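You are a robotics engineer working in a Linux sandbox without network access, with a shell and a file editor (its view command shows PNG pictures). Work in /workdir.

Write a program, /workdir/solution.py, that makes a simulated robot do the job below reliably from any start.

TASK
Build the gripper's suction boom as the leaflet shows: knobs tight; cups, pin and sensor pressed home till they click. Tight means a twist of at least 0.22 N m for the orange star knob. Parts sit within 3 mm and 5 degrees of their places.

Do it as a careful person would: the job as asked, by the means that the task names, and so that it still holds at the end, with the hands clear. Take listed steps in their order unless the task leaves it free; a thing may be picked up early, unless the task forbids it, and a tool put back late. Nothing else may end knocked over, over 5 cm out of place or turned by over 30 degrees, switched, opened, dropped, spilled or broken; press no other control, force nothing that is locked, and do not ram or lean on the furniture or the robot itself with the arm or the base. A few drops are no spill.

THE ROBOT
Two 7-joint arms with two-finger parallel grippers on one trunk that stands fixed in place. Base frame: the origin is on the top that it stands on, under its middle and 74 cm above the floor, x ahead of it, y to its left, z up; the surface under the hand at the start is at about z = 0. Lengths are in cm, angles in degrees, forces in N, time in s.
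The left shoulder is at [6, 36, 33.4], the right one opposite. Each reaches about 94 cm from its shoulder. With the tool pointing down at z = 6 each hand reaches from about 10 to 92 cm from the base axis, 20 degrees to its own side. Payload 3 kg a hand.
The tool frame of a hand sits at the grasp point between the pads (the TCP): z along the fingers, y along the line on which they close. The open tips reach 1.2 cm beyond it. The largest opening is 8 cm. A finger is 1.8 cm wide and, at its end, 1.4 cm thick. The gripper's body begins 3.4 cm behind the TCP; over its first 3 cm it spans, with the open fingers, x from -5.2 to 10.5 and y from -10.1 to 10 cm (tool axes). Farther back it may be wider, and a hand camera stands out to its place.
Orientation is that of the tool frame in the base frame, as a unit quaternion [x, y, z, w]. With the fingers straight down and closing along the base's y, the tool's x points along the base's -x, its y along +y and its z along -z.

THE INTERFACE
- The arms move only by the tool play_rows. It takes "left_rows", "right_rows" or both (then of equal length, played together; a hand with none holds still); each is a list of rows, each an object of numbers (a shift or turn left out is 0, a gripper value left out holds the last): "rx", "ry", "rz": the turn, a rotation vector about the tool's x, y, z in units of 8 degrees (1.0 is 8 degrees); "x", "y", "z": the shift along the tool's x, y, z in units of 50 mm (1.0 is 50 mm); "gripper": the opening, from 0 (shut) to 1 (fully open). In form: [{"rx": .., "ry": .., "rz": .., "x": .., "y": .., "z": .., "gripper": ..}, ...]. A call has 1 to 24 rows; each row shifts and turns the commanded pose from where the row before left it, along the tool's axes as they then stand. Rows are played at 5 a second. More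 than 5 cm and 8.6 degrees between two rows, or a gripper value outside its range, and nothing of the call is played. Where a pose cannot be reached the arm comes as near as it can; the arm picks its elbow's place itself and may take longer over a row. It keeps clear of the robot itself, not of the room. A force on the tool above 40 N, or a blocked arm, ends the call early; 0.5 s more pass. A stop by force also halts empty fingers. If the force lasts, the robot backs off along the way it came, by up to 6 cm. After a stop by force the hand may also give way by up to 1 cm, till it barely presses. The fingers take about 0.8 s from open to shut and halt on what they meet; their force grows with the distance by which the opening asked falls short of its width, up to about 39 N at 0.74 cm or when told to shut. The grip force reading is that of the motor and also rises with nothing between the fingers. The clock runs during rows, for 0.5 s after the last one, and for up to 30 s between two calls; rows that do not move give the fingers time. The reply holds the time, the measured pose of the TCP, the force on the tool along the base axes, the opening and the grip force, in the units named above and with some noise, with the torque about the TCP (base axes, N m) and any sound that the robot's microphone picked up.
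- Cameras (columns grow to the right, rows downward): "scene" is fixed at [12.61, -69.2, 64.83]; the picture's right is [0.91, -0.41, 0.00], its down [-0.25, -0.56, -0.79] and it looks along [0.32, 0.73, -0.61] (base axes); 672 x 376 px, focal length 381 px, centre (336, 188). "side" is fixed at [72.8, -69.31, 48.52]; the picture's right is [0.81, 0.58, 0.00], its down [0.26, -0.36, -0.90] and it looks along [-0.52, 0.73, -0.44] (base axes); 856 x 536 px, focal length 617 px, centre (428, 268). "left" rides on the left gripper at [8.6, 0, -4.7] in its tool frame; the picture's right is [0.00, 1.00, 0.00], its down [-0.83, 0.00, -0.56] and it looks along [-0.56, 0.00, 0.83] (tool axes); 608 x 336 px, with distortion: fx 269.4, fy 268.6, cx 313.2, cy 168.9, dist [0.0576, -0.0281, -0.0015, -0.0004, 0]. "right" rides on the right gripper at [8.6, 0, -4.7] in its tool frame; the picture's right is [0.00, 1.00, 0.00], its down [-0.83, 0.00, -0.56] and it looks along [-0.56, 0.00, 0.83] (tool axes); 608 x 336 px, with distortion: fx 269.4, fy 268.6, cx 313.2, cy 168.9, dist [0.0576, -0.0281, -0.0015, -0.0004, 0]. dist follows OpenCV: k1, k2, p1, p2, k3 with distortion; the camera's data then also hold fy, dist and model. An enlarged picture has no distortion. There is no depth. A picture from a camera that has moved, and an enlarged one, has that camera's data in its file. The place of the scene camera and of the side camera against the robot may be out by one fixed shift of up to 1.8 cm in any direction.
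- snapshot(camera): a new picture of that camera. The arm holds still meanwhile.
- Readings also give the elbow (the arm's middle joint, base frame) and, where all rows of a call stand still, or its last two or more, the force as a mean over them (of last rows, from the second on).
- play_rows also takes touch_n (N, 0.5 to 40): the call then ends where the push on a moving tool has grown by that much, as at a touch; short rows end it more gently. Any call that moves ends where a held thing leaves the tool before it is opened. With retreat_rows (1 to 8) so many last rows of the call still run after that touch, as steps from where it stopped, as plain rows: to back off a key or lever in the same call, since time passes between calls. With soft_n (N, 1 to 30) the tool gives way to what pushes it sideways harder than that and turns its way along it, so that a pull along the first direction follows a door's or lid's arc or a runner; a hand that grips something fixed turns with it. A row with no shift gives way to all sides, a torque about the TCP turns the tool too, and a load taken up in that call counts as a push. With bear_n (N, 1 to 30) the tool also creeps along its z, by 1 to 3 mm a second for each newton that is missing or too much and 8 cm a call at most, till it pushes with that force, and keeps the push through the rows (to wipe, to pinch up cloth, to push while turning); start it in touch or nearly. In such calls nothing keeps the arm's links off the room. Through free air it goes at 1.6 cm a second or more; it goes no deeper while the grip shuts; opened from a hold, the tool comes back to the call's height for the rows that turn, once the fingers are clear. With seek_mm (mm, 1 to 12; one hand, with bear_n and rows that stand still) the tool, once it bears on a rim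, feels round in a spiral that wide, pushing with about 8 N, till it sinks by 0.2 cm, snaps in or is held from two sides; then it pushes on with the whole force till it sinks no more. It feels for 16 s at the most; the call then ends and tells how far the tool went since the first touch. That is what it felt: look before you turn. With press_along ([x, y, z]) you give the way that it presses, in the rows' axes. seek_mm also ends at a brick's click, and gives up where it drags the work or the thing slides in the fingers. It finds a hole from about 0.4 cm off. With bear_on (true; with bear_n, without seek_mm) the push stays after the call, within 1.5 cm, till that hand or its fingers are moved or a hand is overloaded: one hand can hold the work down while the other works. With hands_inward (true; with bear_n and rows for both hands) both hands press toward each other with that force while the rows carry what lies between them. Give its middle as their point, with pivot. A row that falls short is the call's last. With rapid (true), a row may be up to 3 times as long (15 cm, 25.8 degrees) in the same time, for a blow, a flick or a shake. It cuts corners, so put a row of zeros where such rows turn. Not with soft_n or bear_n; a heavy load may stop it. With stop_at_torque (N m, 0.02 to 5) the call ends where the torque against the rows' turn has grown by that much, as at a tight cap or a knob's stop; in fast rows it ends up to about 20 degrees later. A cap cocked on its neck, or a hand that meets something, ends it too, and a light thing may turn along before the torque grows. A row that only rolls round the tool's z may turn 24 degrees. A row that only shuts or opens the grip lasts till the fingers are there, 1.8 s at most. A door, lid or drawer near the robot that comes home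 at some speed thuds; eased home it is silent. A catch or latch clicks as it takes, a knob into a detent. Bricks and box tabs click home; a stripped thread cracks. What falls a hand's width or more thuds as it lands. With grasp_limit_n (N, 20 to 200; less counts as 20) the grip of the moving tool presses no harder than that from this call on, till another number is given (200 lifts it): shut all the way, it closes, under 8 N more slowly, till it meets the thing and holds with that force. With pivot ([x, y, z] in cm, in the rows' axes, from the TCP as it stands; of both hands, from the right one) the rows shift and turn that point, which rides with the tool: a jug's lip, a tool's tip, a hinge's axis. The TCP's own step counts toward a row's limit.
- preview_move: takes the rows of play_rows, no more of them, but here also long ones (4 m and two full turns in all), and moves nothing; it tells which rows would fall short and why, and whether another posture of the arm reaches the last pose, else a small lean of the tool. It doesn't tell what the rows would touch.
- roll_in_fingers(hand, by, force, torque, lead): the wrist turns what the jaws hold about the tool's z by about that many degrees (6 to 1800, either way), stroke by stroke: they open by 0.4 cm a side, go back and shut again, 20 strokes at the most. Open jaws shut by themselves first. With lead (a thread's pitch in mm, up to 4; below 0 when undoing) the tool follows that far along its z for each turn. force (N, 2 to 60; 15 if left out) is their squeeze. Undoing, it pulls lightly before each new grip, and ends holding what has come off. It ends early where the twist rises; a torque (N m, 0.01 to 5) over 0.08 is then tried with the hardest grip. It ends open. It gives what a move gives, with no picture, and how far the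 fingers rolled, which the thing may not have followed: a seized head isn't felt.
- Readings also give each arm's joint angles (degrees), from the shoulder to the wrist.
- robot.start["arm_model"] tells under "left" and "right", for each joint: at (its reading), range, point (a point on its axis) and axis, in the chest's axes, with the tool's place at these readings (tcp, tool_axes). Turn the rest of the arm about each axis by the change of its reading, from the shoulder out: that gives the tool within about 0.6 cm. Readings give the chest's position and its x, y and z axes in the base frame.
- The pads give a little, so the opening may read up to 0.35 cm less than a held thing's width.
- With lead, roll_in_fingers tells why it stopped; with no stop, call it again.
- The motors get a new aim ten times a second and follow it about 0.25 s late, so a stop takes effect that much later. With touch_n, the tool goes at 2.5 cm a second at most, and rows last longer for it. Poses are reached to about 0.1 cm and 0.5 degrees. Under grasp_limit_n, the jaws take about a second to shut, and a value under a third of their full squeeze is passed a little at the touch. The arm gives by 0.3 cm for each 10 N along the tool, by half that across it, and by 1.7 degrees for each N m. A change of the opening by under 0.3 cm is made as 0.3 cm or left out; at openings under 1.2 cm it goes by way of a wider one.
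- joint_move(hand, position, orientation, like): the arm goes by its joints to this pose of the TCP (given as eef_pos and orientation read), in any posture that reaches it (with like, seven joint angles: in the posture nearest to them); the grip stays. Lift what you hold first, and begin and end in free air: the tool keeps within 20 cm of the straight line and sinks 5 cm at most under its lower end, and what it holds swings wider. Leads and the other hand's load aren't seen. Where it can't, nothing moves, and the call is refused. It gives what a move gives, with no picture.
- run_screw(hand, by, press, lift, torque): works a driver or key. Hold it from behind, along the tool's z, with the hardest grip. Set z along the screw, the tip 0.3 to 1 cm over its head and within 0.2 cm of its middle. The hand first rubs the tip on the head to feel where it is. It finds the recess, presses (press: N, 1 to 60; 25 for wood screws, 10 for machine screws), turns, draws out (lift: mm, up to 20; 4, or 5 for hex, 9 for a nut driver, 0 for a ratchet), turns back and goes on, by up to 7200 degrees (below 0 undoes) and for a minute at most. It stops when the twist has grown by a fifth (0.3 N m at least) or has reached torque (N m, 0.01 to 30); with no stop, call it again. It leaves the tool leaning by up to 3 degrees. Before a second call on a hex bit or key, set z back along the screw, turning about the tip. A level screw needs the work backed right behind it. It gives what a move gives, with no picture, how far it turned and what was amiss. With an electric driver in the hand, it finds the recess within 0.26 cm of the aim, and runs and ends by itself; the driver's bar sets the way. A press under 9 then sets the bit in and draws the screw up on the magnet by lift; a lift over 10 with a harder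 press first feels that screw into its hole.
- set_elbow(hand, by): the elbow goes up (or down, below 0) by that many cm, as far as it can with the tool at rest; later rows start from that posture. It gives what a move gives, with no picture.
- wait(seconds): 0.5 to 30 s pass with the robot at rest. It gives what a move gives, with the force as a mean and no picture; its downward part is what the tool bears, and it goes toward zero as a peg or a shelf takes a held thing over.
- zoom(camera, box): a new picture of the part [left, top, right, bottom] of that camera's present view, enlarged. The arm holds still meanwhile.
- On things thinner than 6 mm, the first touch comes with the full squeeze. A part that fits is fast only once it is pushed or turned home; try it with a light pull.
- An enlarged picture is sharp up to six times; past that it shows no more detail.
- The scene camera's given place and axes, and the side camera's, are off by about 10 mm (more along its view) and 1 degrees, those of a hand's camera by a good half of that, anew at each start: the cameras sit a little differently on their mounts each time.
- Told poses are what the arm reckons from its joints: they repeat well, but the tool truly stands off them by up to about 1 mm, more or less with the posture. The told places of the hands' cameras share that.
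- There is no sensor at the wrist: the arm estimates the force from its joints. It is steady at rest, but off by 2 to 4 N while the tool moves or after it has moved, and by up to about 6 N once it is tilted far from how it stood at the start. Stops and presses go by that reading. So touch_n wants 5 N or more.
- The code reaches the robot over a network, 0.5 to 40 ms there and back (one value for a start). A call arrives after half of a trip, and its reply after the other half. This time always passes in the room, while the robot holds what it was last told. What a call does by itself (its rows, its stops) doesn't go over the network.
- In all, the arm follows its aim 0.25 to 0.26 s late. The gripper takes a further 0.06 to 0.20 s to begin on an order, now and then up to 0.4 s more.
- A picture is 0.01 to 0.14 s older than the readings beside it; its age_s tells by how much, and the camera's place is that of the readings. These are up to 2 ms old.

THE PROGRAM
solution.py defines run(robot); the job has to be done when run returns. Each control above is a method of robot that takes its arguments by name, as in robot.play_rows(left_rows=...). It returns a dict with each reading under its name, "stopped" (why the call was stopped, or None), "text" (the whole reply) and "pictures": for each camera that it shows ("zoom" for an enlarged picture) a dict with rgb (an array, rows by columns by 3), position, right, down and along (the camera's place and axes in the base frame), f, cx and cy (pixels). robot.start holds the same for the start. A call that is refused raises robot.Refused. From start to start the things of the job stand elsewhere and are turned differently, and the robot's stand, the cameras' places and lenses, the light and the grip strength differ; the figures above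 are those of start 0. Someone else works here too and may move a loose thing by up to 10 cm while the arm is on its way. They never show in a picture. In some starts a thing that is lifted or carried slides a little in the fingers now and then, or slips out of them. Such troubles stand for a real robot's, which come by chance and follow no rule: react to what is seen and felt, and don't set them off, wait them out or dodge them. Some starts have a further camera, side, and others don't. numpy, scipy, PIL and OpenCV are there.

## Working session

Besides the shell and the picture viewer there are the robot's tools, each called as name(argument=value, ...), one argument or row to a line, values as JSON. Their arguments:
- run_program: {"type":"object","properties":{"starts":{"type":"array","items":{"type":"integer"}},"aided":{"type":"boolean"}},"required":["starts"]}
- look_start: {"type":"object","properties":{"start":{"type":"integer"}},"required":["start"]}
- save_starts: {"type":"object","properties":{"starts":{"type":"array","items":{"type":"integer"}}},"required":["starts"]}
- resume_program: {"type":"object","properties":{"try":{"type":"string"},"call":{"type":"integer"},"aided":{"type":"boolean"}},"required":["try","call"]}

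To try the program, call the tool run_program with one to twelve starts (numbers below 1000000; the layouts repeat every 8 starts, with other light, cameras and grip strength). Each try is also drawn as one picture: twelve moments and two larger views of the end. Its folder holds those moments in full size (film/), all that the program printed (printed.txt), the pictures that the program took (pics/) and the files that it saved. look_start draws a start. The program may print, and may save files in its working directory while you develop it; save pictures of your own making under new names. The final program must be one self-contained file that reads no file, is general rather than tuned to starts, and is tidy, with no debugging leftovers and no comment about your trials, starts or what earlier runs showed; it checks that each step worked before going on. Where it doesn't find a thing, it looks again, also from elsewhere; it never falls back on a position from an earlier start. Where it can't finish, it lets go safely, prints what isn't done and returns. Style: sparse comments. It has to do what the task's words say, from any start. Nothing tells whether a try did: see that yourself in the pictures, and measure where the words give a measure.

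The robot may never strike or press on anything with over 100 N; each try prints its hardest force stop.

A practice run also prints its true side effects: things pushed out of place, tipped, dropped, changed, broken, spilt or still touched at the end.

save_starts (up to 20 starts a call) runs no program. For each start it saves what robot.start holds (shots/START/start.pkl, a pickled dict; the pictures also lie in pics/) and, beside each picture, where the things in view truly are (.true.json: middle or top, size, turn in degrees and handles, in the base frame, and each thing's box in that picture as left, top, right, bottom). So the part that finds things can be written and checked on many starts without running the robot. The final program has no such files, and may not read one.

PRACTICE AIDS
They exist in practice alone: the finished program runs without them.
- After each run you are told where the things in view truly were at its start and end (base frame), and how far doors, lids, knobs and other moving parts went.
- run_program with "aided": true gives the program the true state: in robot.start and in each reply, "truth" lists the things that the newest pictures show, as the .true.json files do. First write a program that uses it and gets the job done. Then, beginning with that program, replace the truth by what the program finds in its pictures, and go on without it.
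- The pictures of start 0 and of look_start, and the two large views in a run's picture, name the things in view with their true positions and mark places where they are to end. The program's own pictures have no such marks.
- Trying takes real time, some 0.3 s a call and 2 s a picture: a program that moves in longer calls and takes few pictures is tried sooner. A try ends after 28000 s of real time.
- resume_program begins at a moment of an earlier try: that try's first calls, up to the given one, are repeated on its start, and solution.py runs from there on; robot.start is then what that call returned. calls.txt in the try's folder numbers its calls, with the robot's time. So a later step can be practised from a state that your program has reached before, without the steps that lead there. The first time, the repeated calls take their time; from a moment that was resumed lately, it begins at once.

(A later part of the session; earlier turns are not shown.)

```bash
cd /workdir; cat dev/p5_plan.py
```

```text
# ---------------------------------------------------------------- planning

# A part is gripped at (u, 0, z) of its frame, where it has that width, with the hand turned by spin and tilted about
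# the closing line. A skew lets the closing jaws swing the part round; stroke is the turn of one grip on a knob.
# A grip that is made up for a part as it lies has a hold instead: the tool's shift and turn in the part's frame.
Grasp = namedtuple('Grasp', 'u z width spin tilt skew stroke cost use roll hold', defaults=(0, None))
Plan = namedtuple('Plan', 'cost hand part grasp way seat final', defaults=(False,))
NO_PLAN = Plan(math.inf, *[None] * 5)
HANDLES = {'arm': [*((u, 0, 2.4) for u in (-1.7, 0, 1.7, 3.5, 5.2)), (0, 0, 0.3), (0, 0, 0.8), (5, 0, 4.4), (5, 0, 5.3)],
           'block': [*((1.7 * k, 0, 2.4) for k in range(-3, 4)), *((0, v, z) for v in (-1, 0, 1) for z in (0.3, 0.8))],
           **{kind: [(0, 0, z) for z in heights] for kind, heights in (
               ('knob', (0.2, 1.8, 2.4)), ('spring', (0.6, 1.65, 2.7)), ('cup', (0.6, 2.2, 2.7, 3.8)),
               ('sensor', (2.8, 4.4, 5.8, 7.0)), ('pin', (2.8, 4.4, 5.8, 7.0, 7.6, 8.1)))}}
ROUND = {'spring': (2.4, 1.95), 'cup': (2.5, 4.1), 'sensor': (5.9, 1.8), 'pin': (7.2, 1.4)}
HOVER = {'arm': 5.0, 'block': 5.0, 'knob': 3.0, 'spring': 5.8, 'cup': 2.6, 'sensor': 3.0, 'pin': 3.0}
APPROACH = 6.0
Sweep = namedtuple('Sweep', 'gain hand rod grasp poses outcome')
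BALL = 0.8
FINGER_BALLS = np.array([(0, y, z) for y in (-0.7, 0.7) for z in np.linspace(0.4, -1.6, 5)])
DETOUR = 1.0


@lru_cache(None)
def grasps(kind):
    """The grips on a part: those fit to mount it, those that only carry it, and fingertips that drag it."""
    result, spins = [], range(0, 360, 15)
    for tilt in (0, -12, 12, -24, 24, -35, 35, -45):
        if kind == 'block':
            result += [Grasp(u, 3.2 if abs(u) < 3 else 2.9, 3.6, spin, tilt, skew, 0, abs(u) / 8 + abs(skew) / 20, 'mount')
                       for u in np.linspace(-5.2, 5.2, 13).round(1) for spin in (0, 180) for skew in range(-48, 49, 8)
                       if abs(u) + abs(skew) / 19 < 5.3]
            result += [Grasp(u, 3.0, SHUT, spin, tilt, 0, 0, 3 + abs(u) / 4, 'drag', roll)
                       for u in (0, -1.9, 1.9) for spin in spins for roll in (0, -14, 14) if -30 < tilt <= 0]
        elif kind == 'knob':
            ways = [(2.8, 0, 0.5, 'carry'), (2.3, 0, 0, 'carry')]
            ways += [(2.3, stroke, cost + abs(tilt) / 10, 'mount') for stroke, cost in ((180, 0), (120, 0.4), (60, 1.4))
                     if abs(tilt) < 30]
            result += [Grasp(0, z, {0: 2.97, 10: 3.18, 20: 3.32}[abs(off)], spin + off, tilt, 0, stroke, cost + abs(off) / 15, use)
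                       for spin in spins[::4] for off in (0, -10, 10, -20, 20) for z, stroke, cost, use in ways]
        elif kind == 'arm':
            result += [Grasp(5, 5.0, 1.2, spin, tilt, 0, 0, 0, 'carry' if spin else 'mount') for spin in spins]
        else:
            result += [Grasp(0, *ROUND[kind], spin, tilt, 0, 0, 0, 'mount') for spin in spins]
    return result


def tool_at(point, spin, tilt, roll):
    return frame(*point, spin, -tilt) @ twist([0, 0, 0, roll, 0, 0]) @ DOWN


def fingertips(pose):
    """The tool pose that has the shut fingers' lowest corner where the pose has the TCP."""
    low_x, low_y = np.sign(pose[2, :2].round(3))
    return pose @ frame(0.9 * low_x, (1.4 + SHUT / 2) * low_y, -1.2)


def made_up(part, tool, width, cost, use):
    hold = np.r_[carried(inverse(part.pose), tool[:3, 3]), turn_between(part.pose, tool)]
    return Grasp(0, 0, width, 0, 0, 0, 0, cost, use, 0, tuple(hold))


def fallen_grasps(part):
    """The grips on a fallen part: square ones that can turn it, and others that scoop it up as it comes."""
    points = Thing(part.kind, part.pose).points(0.25)
    result = []
    for handle, spin, tilt, roll in product(HANDLES[part.kind], range(0, 360, 15),
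                                            (-54, -45, -40, -33, -24, -12, 0, 10, 18, 25, 32), (0, -14, 14)):
        pose = tool_at(carried(part.pose, handle), heading_of(part.pose) + spin, tilt, roll)
        line = np.abs(pose[:3, 1] @ part.pose[:3, :3])
        across = line[2] < 0.1 and (part.kind not in ('arm', 'block') or handle[2] > 3)
        square = not roll and (across or line.max() > 0.995)
        lowest = points[:, 2].min() + 0.22 + np.abs(pose[2, :3]) @ (0.9, 3.0, 1.2)
        for lift in (0, 0.45, 0.9) if square else (0, 0.6) if tilt in (-45, -24, 0, 18) else ():
            tool = shifted(pose, z=max(0, lowest - pose[2, 3]) + lift)
            x, y, z = carried(inverse(tool), points).T
            pad, heart = ((np.abs(x) < size) & (z < depth) & (z > -1) for size, depth in ((0.9, 1.2), (0.6, 0.6) if square else (0.9, 0.7)))
            if heart.sum() > 5 and 0.8 < np.ptp(y[pad]) < min(np.ptp(y[heart]) + 0.08, FULL_OPENING - 1.2):
                tool = tool @ frame(0, (y[pad].min() + y[pad].max()) / 2)
                slant = -tool[:3, 2] @ part.pose[:3, 2]
                cost = 2 * lift + 0.15 * math.dist(tool[:3, 3], part.middle()) + (0 if square else 3 + 3 * (1 - line.max()))
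                if square and part.kind in RODS and slant > 0.37 and handle[2] > 4:
                    result.append(made_up(part, tool, np.ptp(y[pad]), cost + 3 * (0.7 - slant), 'mount'))
                else:
                    result.append(made_up(part, tool, np.ptp(y[pad]), cost, 'carry' if square else 'scoop'))
    return result


@lru_cache(None)
def final_grasps(kind):
    """The grips that mount a part from the table."""
    return [grasp for grasp in (fallen_grasps(rests(kind)[0]) if kind in RODS else grasps(kind))
            if grasp.use == 'mount' and not grasp.skew]


@lru_cache(50000)
def held_at(grasp):
    if grasp.hold:
        return twist(grasp.hold)
    pose = tool_at((grasp.u, 0, grasp.z), grasp.spin, grasp.tilt, grasp.roll)
    return fingertips(pose) if grasp.use == 'drag' else pose


def swung(pose, grasp, share=1.0):
    """The part's pose once the jaws have swung it by that share of the skew."""
    return pose @ frame(grasp.u, yaw=share * grasp.skew) @ frame(-grasp.u) if grasp.skew else pose


def pick_pose(pose, grasp):
    return swung(pose, grasp) @ held_at(grasp)


def wide(kind, grasp, picking=False):
    """The opening with which the fingers go round the part."""
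    skew = math.radians(abs(grasp.skew)) * picking
    width = (grasp.width + 2 * math.sin(skew)) / math.cos(skew)
    return width if grasp.use == 'drag' else min(FULL_OPENING, width + {'cup': 2.2, 'knob': 1.2}.get(kind, 1.4))


def crowding(spare):
    return math.inf if spare < 0 else 2.5 * max(0.0, 0.8 - spare) + 15 * max(0.0, 0.2 - spare)


@lru_cache(None)
def alone(kind):
    return Obstacles([Thing(kind, frame(z=50))])


@lru_cache(None)
def slips_on(kind, grasp, way):
    """Whether the open hand, coming from that direction in the part's frame, keeps clear of the part itself."""
    poses = [shifted(pick_pose(frame(z=50), grasp), *np.multiply(way, d)) for d in (0, 1, 2, 4, 6)]
    if grasp.hold and alone(kind).room(poses[:1], grasp.width) < -0.3:
        return False
    return alone(kind).room(poses, wide(kind, grasp, True)) > -0.15


def pick_cost(hand, part, grasp, around):
    """The cost of taking the part with this grasp, and the direction in which the hand comes and goes."""
    pose, opening = pick_pose(part.pose, grasp), wide(part.kind, grasp, True)
    cost = crowding(hand.room(around, [pose], opening))
    if cost == math.inf:
        return cost, None
    seated = part.points()[:, 2].min() > 0.3
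    least = min(0.3, around.beside(part, [part.pose])) - 0.1
    if grasp.skew and around.beside(part, [swung(part.pose, grasp, k / 4) for k in range(1, 5)]) < least:
        return math.inf, None
    ways = [(0, UP)] + [(0.3, -pose[:3, 2])] * (lean(pose) > 5 and not seated)
    ways += [(1.5, levelled(pose)[:3, :3] @ (side, 0, 0.08)) for side in (-1, 1) if grasp.hold and not seated]
    for extra, way in ways:
        motions = [frame(*way * d) for d in (0.7, 1.5, 2.5, 4, APPROACH)]
        motions = np.array(motions + [shifted(motions[-1], z=z) for z in (3, 6)])
        total = max(cost, crowding(hand.room(around, motions @ pose, opening)))
        if total < math.inf and (seated or around.beside(part, motions @ swung(part.pose, grasp)) >= least):
            if grasp.use == 'drag' or slips_on(part.kind, grasp, tuple(np.round(way @ part.pose[:3, :3], 1))):
                return total + extra + hand.strain(motions[4] @ pose) / 2, way
    return math.inf, None


def place_poses(kind, grasp, seat, mounting):
    pose = seat @ held_at(grasp)
    poses = [shifted(pose, z=z) for z in (HOVER[kind] if mounting else 3.0, 1.5, 0)]
    return poses + [seat @ frame(yaw=-yaw) @ held_at(grasp) for yaw in range(15, grasp.stroke * mounting + 1, 15)]


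def place_cost(hand, kind, grasp, seat, around):
    """The cost of mounting a part on the seat with this grasp, and the seat turned as suits the hand best."""
    options = []
    for turn in (0,) if SYMMETRY.get(kind) == 360 else range(0, 360, 15):
        turned = seat @ frame(yaw=turn)
        poses = place_poses(kind, grasp, turned, True)
        options.append((max(hand.strain(pose) for pose in poses), turned, poses))
    best = (math.inf, seat)
    for strain, turned, poses in sorted(options, key=lambda option: option[0]):
        if strain >= best[0]:
            break
        cost = strain + 0.4 * crowding(hand.room(around, poses, wide(kind, grasp)) + 0.1)
        if cost < best[0]:
            best = (cost, turned)
    return best


def turnings(part, grasp):
    """Poses over the origin in which the grasp can leave a fallen part, with their costs and the turns still needed."""
    hold, options = held_at(grasp), []
    tools = [part.pose @ hold] if grasp.use == 'scoop' else [tool_at((0, 0, 0), 0, tilt, 0) for tilt in range(-66, 33, 3)]
    for tool in tools:
        held = Thing(part.kind, tool @ inverse(hold))
        off, turns, rest = nearest_rest(held)
        if off < (45 if turns else {'block': 32, 'arm': 26}.get(part.kind, 20)) or grasp.use == 'scoop':
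            options.append((15 * turns + off / (20 if turns else 8) + lean(tool) / 30, turns, held, rest))
    for cost, turns, held, rest in sorted(options, key=lambda option: option[0]):
        pose = grounded(held.moved(frame(yaw=-heading_of(rest.pose)))).pose
        if alone(part.kind).room([pose @ hold], wide(part.kind, grasp)) > 0.05:
            yield cost, turns, pose


def anywhere(hand, grasp):
    return 0, frame()


def plans(hands, part, around, placing, choice, final=False):
    """Ways to take the part and set it down, the cheapest first; placing(hand, grasp) rates the latter."""
    options = []
    for grasp in choice:
        pose = pick_pose(part.pose, grasp)
        if pose[2, 2] < -0.55:
            options += [(hand.strain(pose) + lean(pose) / 30 + grasp.cost, hand, grasp, None) for hand in hands]
    queue = [(option[0], k, *option[1:]) for k, option in enumerate(options)]
    heapq.heapify(queue)
    while queue and queue[0][0] < math.inf:
        cost, k, hand, grasp, plan = heapq.heappop(queue)
        if plan:
            yield plan
            continue
        extra, way = pick_cost(hand, part, grasp, around)
        if extra < math.inf:
            alike = grasp._replace(skew=0, cost=0, spin=grasp.spin * (SYMMETRY.get(part.kind) == 360))
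            more, seat = placing(hand, alike)
            if more < math.inf:
                plan = Plan(cost + extra + more, hand, part, grasp, way, seat @ frame(yaw=alike.spin - grasp.spin), final)
                heapq.heappush(queue, (plan.cost, k, hand, grasp, plan))


class Planner:
    """Plans how a part gets onto a seat: at once, or by way of a better spot on the table."""

    def __init__(self, hands, world, part, seat, later=None):
        self.hands, self.boom, self.part = hands, world.boom, part
        self.around = world.around(part)
        self.later = later or self.around
        self.choice = grasps(part.kind) if upright(part) else fallen_grasps(part)
        self.mounting = lru_cache(None)(lambda hand, grasp: place_cost(hand, part.kind, grasp, seat, self.later))
        self.turnings = lru_cache(None)(lambda grasp: list(islice(turnings(part, grasp), 2)))

    def direct(self, hands):
        part = self.part
        sure = upright(part) or self.around.beside(part, [part.pose]) > 0.6 and nearest_rest(part)[0] < 1
        return plans(hands, part, self.later, self.mounting, [grasp for grasp in self.choice if grasp.use == 'mount' and sure], True)

    def onward(self, pose, detour=math.inf):
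        """The cost of getting the part from the pose to the seat, with a further detour at that cost if need be."""
        def placing(hand, grasp):
            cost, seat = self.mounting(hand, grasp)
            return min(cost, detour), seat

        return DETOUR + next(plans(self.hands, self.part.at(pose), self.later, placing, final_grasps(self.part.kind)), NO_PLAN).cost

    def freedom(self, places):
        """How far each of the places on the table is from any other thing."""
        things = list({*self.around.things, *self.later.things})
        return distance(things, places[:, None] * (1, 1, 0) + np.outer((1, 4, 7, 10), UP), 20.0).min(1)

    @cached_property
    def places(self):
        """Free places on the table with the cost of going there; a fallen part needs more room."""
        part, standing = self.part, upright(self.part)
        grid = np.mgrid[-18:21:2, -34:41:2, 0:1] if standing else np.mgrid[-18:27:2, -48:47:2, 0:1]
        grid = carried(self.boom.pose, grid.reshape(3, -1).T)
        free = self.freedom(grid) - 1 - np.abs(rests(part.kind)[0].points()[:, :2]).max()
        away = np.linalg.norm(grid - part.pose[:3, 3], axis=1)
        costs = np.where((free > 1.5) & (away > 2), away / 20 + 0.4 * np.maximum(0, (5 if standing else 11) - free), math.inf)
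        chosen = []
        for k in np.argsort(costs)[:np.isfinite(costs).sum()]:
            if len(chosen) < (8 if standing else 18) and all(math.dist(grid[k], place) > (6 if standing else 9) for _, place in chosen):
                chosen.append((costs[k], grid[k]))
        return chosen

    @cached_property
    def spots(self):
        """Frames on the table for the part as it is wanted, and the cost of getting there and on to the seat."""
        part, result = self.part, []
        ready = rests(part.kind)[0].pose if part.kind in RODS else frame()
        for (cost, place), turn in product(self.places, range(0, 360, 30)):
            if turn == 0 or part.kind in LONG:
                onward = self.onward(frame(*place, turn) @ ready, math.inf if upright(part) else 25.0)
            result.append((cost + onward, frame(*place, turn)))
        return sorted(result, key=lambda spot: spot[0])

    @cached_property
    def stopovers(self):
        """Frames on the table for the part as it lies, and the cost of getting there and of turning it then."""
        lying = grounded(self.part.moved(frame(yaw=-heading_of(self.part.pose))))
        turning = [grasp for grasp in self.choice if grasp.use == 'carry'
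                   and any(turns < nearest_rest(lying)[1] for _, turns, _ in self.turnings(grasp))]
        return [(cost + min(14, next(plans(self.hands, lying.moved(frame(*place, turn)), self.around, anywhere, turning), NO_PLAN).cost), frame(*place, turn))
                for (cost, place), turn in product(self.places, range(0, 360, 30))]

    @cached_property
    def slides(self):
        """Poses to which the part can be dragged, and the cost of getting there and on to the seat."""
        part, result = self.part, []
        least = min(0.4, self.around.beside(part, [part.pose])) - 0.1
        for length, heading in product((1.5, 3, 4.5, 6, 8), range(0, 360, 20)):
            goal = shifted(part.pose, *carried(frame(yaw=heading_of(part.pose) + heading), (length, 0, 0)))
            if self.around.beside(part, between(part.pose, goal, 0.7)) >= least:
                result.append((length / 8 + self.onward(goal, 5.0), goal))
        return sorted(result, key=lambda spot: spot[0])

    def goals(self, grasp):
        if grasp.use == 'drag':
            return self.slides
        if not grasp.hold:
            return [] if self.part.kind in RODS else self.spots
        return sorted(((cost + more, spot @ pose) for more, turns, pose in self.turnings(grasp)
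                       for cost, spot in (self.stopovers if turns and self.part.kind not in RODS else self.spots)),
                      key=lambda goal: goal[0])

    def placing(self, hand, grasp):
        best = (math.inf, None)
        for cost, goal in self.goals(grasp):
            if cost >= best[0]:
                break
            if grasp.use == 'drag':
                poses = [pose @ held_at(grasp) for pose in (*between(self.part.pose, goal, 1.5), shifted(goal, z=3))]
            else:
                poses = place_poses(self.part.kind, grasp, goal, False)
                poses += [poses[-1] @ frame(z=-5)] * bool(grasp.hold)
            cost += max(map(hand.strain, poses))
            if cost < best[0]:
                cost += crowding(hand.room(self.around, poses, wide(self.part.kind, grasp)))
            if cost < best[0]:
                best = (cost, goal)
        return best

    def indirect(self, hands):
        return plans(hands, self.part, self.around, lru_cache(None)(self.placing), self.choice)


def shoved(part, balls, strokes):
    """The part's poses at each step while each set of balls goes through its stroke; it stays where they would ride over it."""
    middle = part.middle()
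    inertia = ((part.points() - middle)[:, :2] ** 2).sum(1).mean()
    poses, sound, result = np.tile(frame(*middle), (len(balls), 1, 1)), True, []
    for share in np.linspace(0, 1, 31):
        local = (balls + share * strokes[:, None] - poses[:, None, :3, 3]) @ poses[:, :3, :3]
        nearest = local[np.arange(len(local)), distance([part], local + middle, 1.0).argmin(1)]
        here, *beside = distance([part], nearest + middle + 0.05 * np.eye(4, 3, -1)[:, None], 1.0)
        push = (here - beside).T / 0.05
        sound &= (here > BALL) | (push[:, 2] > -0.62)
        lever = np.cross(nearest, push)[:, 2] / inertia
        amount = sound * np.maximum(0, BALL - here) / (1 + lever ** 2 * inertia)
        motions = np.tile(np.eye(4), (len(balls), 1, 1))
        motions[:, :3, :3] = Rotation.from_rotvec(np.outer(amount * lever, UP)).as_matrix()
        motions[:, :2, 3] = amount[:, None] * push[:, :2]
        poses = poses @ motions
        result.append(poses @ frame(*-middle) @ part.pose)
    return np.array(result)


def sweeps(hands, world, part, rod=None, grasp=None):
    """Strokes that push the part into the open, with the rod in that grasp or else with the shut fingers; the best first."""
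    everything, others, rng = world.around(rod), world.around(rod, part), np.random.default_rng()
    held = [Thing(rod.kind, inverse(held_at(grasp)))] if rod else []
    opening = grasp.width if rod else SHUT
    balls = carried(held[0].pose, np.outer(np.linspace(0.7, 6.1, 10), UP)) if rod else FINGER_BALLS
    solid = np.vstack([thing.points(1.0) for thing in (*fingers(np.eye(4), opening), Thing('', np.eye(4), BODY), *held)])

    def free(hand, around, poses):
        return (max(map(hand.strain, poses)) < 8 and hand.room(around, poses, opening) > 0.1
                and all(around.spare(thing.pieces, poses @ thing.pose, 0.2) > 0.2 for thing in held))

    def openness(poses):
        """How far the part lies out from the boom and from other things, and how much headroom there is beside it."""
        ends = np.array(bounds(part.pieces)) * ((1, 0, 0) if part.kind in ('arm', 'block') else UP)
        points = np.linspace(*ends, 3) @ poses[..., :3, :3].swapaxes(-1, -2) + poses[..., None, :3, 3]
        u, v, _ = np.moveaxis(carried(inverse(world.boom.pose), points), -1, 0)
        aside = np.minimum(np.abs(u), 13)
        porch = np.stack([np.sign(u) * np.maximum(aside, 9), v, 0 * v + 7.6], -1)[..., 1, :]
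        room = distance(others.things, np.array([points[..., 1, :] * (1, 1, 0) + UP, carried(world.boom.pose, porch)]), 7.0)
        reach = np.min([np.linalg.norm(points[..., 1, :2] - hand.shoulder[:2], axis=-1) for hand in world.hands], 0)
        return (aside.max(-1) + aside[..., 1] + room.sum(0) + np.minimum(reach, 24)) / 3

    @lru_cache(None)
    def way_in(k):
        hand, start = starts[k]
        for way in (UP, -start[:3, 2], *((start @ thing.pose)[:3, 2] for thing in held), *levelled(start)[:3, :1].T * [[1], [-1]]):
            way = [shifted(start, *way * d) for d in range(1, 9)]
            if free(hand, everything, np.array(way + [shifted(way[-1], z=z) for z in (2, 4, 6, 9)])):
                return way[-1]
        return None

    starts = []
    for spot in rng.choice(part.points(), 12000) + rng.normal(0, 1.8, (12000, 3)):
        start = tool_at((0, 0, 0), rng.uniform(0, 360), rng.uniform(-54, 32), rng.normal(0, 8))
        lowest = min(carried(start, balls), key=lambda ball: ball[2])
        start = shifted(start, *(spot - lowest)[:2], 0.55 - carried(start, solid)[:, 2].min())
        hand = min(hands, key=lambda hand: hand.strain(start))
        if len(starts) < 600 and free(hand, everything, start[None]):
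            starts.append((hand, start))
    ways = list(product(range(len(starts)), carried(frame(), [frame(yaw=yaw)[:3, 0] * 9 for yaw in range(0, 360, 20)])))
    if not ways:
        return
    outcomes = np.array([shoved(part, np.array([carried(starts[k][1], balls) + np.cross(stroke, UP) * miss for k, stroke in ways]),
                                np.array([stroke for _, stroke in ways]))[::5] for miss in (-0.025, 0.025)])
    gains = openness(outcomes).min(0) - openness(part.pose)
    for length, n in np.argwhere(gains > 0.4)[np.argsort(-gains[gains > 0.4], kind='stable')]:
        (hand, start), end = starts[ways[n][0]], shifted(starts[ways[n][0]][1], *ways[n][1] * length / 6)
        if way_in(ways[n][0]) is not None and free(hand, others, end[None]) and free(hand, others, np.array(between(start, end, 1.0))):
            if others.beside(part, outcomes[0, 1:length + 1, n]) > min(0.2, others.beside(part, [part.pose])) - 0.1:
                yield Sweep(gains[length, n], hand, rod, grasp, (way_in(ways[n][0]), start, end), outcomes[0, length, n])


def way_out(hand, around):
    """The nearby pose toward which the hand has most room."""
    ends = [shifted(hand.aim, *way * 4) for way in (-hand.aim[:3, 2], *np.eye(3), *-np.eye(3)[:2])]
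    return max(ends, key=lambda end: sum(min(1, hand.room(around, [pose], hand.opening)) for pose in between(hand.aim, end, 0.5)))


def route(hand, goal, around, opening):
    """Poses by which the hand and its load get to the goal clear of the things, low down if that can be; or None."""
    start, load = hand.aim, hand.load
    rng = np.random.default_rng(0)

    def spare(poses):
        least = hand.room(around, poses, opening)
        return min(least, around.spare(load.pieces, np.array(poses) @ inverse(start) @ load.pose)) if load else least

    floors = [(end, min(spare([end]), 0.3) - 0.1) for end in (start, goal)]

    def margin(pose):
        return min(1.2, *(floor + 0.25 * max(math.dist(pose[:2, 3], end[:2, 3]), np.linalg.norm(turn_between(pose, end)) / 8)
                          for end, floor in floors))

    def clear(a, b):
        poses = through([a, *hand.arc(a, b)], 1.5)
        chunks = [poses[first:first + 2] for first in range(0, len(poses), 2)]
        return (max(map(hand.strain, poses[:-1]), default=0) < max(hand.strain(a), hand.strain(b)) + 2
                and all(spare(some) >= min(map(margin, some)) for some in chunks[::2] + chunks[1::2]))

    def stations(end, scatter):
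        """Poses near one end through which the way may lead, with their costs."""
        for lift in (0, 3, 6, 10, 15, 22):
            for _ in range(8 if scatter else 1):
                change = scatter * rng.normal(size=6) * rng.integers(2, size=6)
                place = hand.polar(end) + change * (4, 7, 0, 25, 10, 10)
                place[2] = max(start[2, 3], goal[2, 3]) + lift
                station = hand.eased(hand.from_polar(*place)) if scatter or lift else hand.from_polar(*place)
                if hand.strain(station) < math.inf and clear(*((end, station) if end is start else (station, end))):
                    if not scatter or end is goal or hand.reaches(hand.arc(start, station)):
                        yield lift + np.abs(change).sum() + hand.strain(station), station

    def ways():
        yield [start, goal]
        for scatter in (0, 1, 2):
            pairs = product(list(stations(start, scatter)), list(stations(goal, scatter)))
            for (_, a), (_, b) in sorted(pairs, key=lambda pair: pair[0][0] + pair[1][0])[:150]:
                yield [start, a, b, goal]

    previews = 0
    for way in ways():
        if clear(*way[len(way) // 2 - 1:][:2]):
            poses = [pose for a, b in zip(way, way[1:]) if not np.allclose(a, b, atol=0.01) for pose in hand.arc(a, b)] or [goal]
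            if hand.reaches(poses):
                return poses
            previews += 1
            if previews > 25:
                break
    log('NO ROUTE', previews, dump((hand.side, start, goal, load, around.things, opening)))
    return None
```

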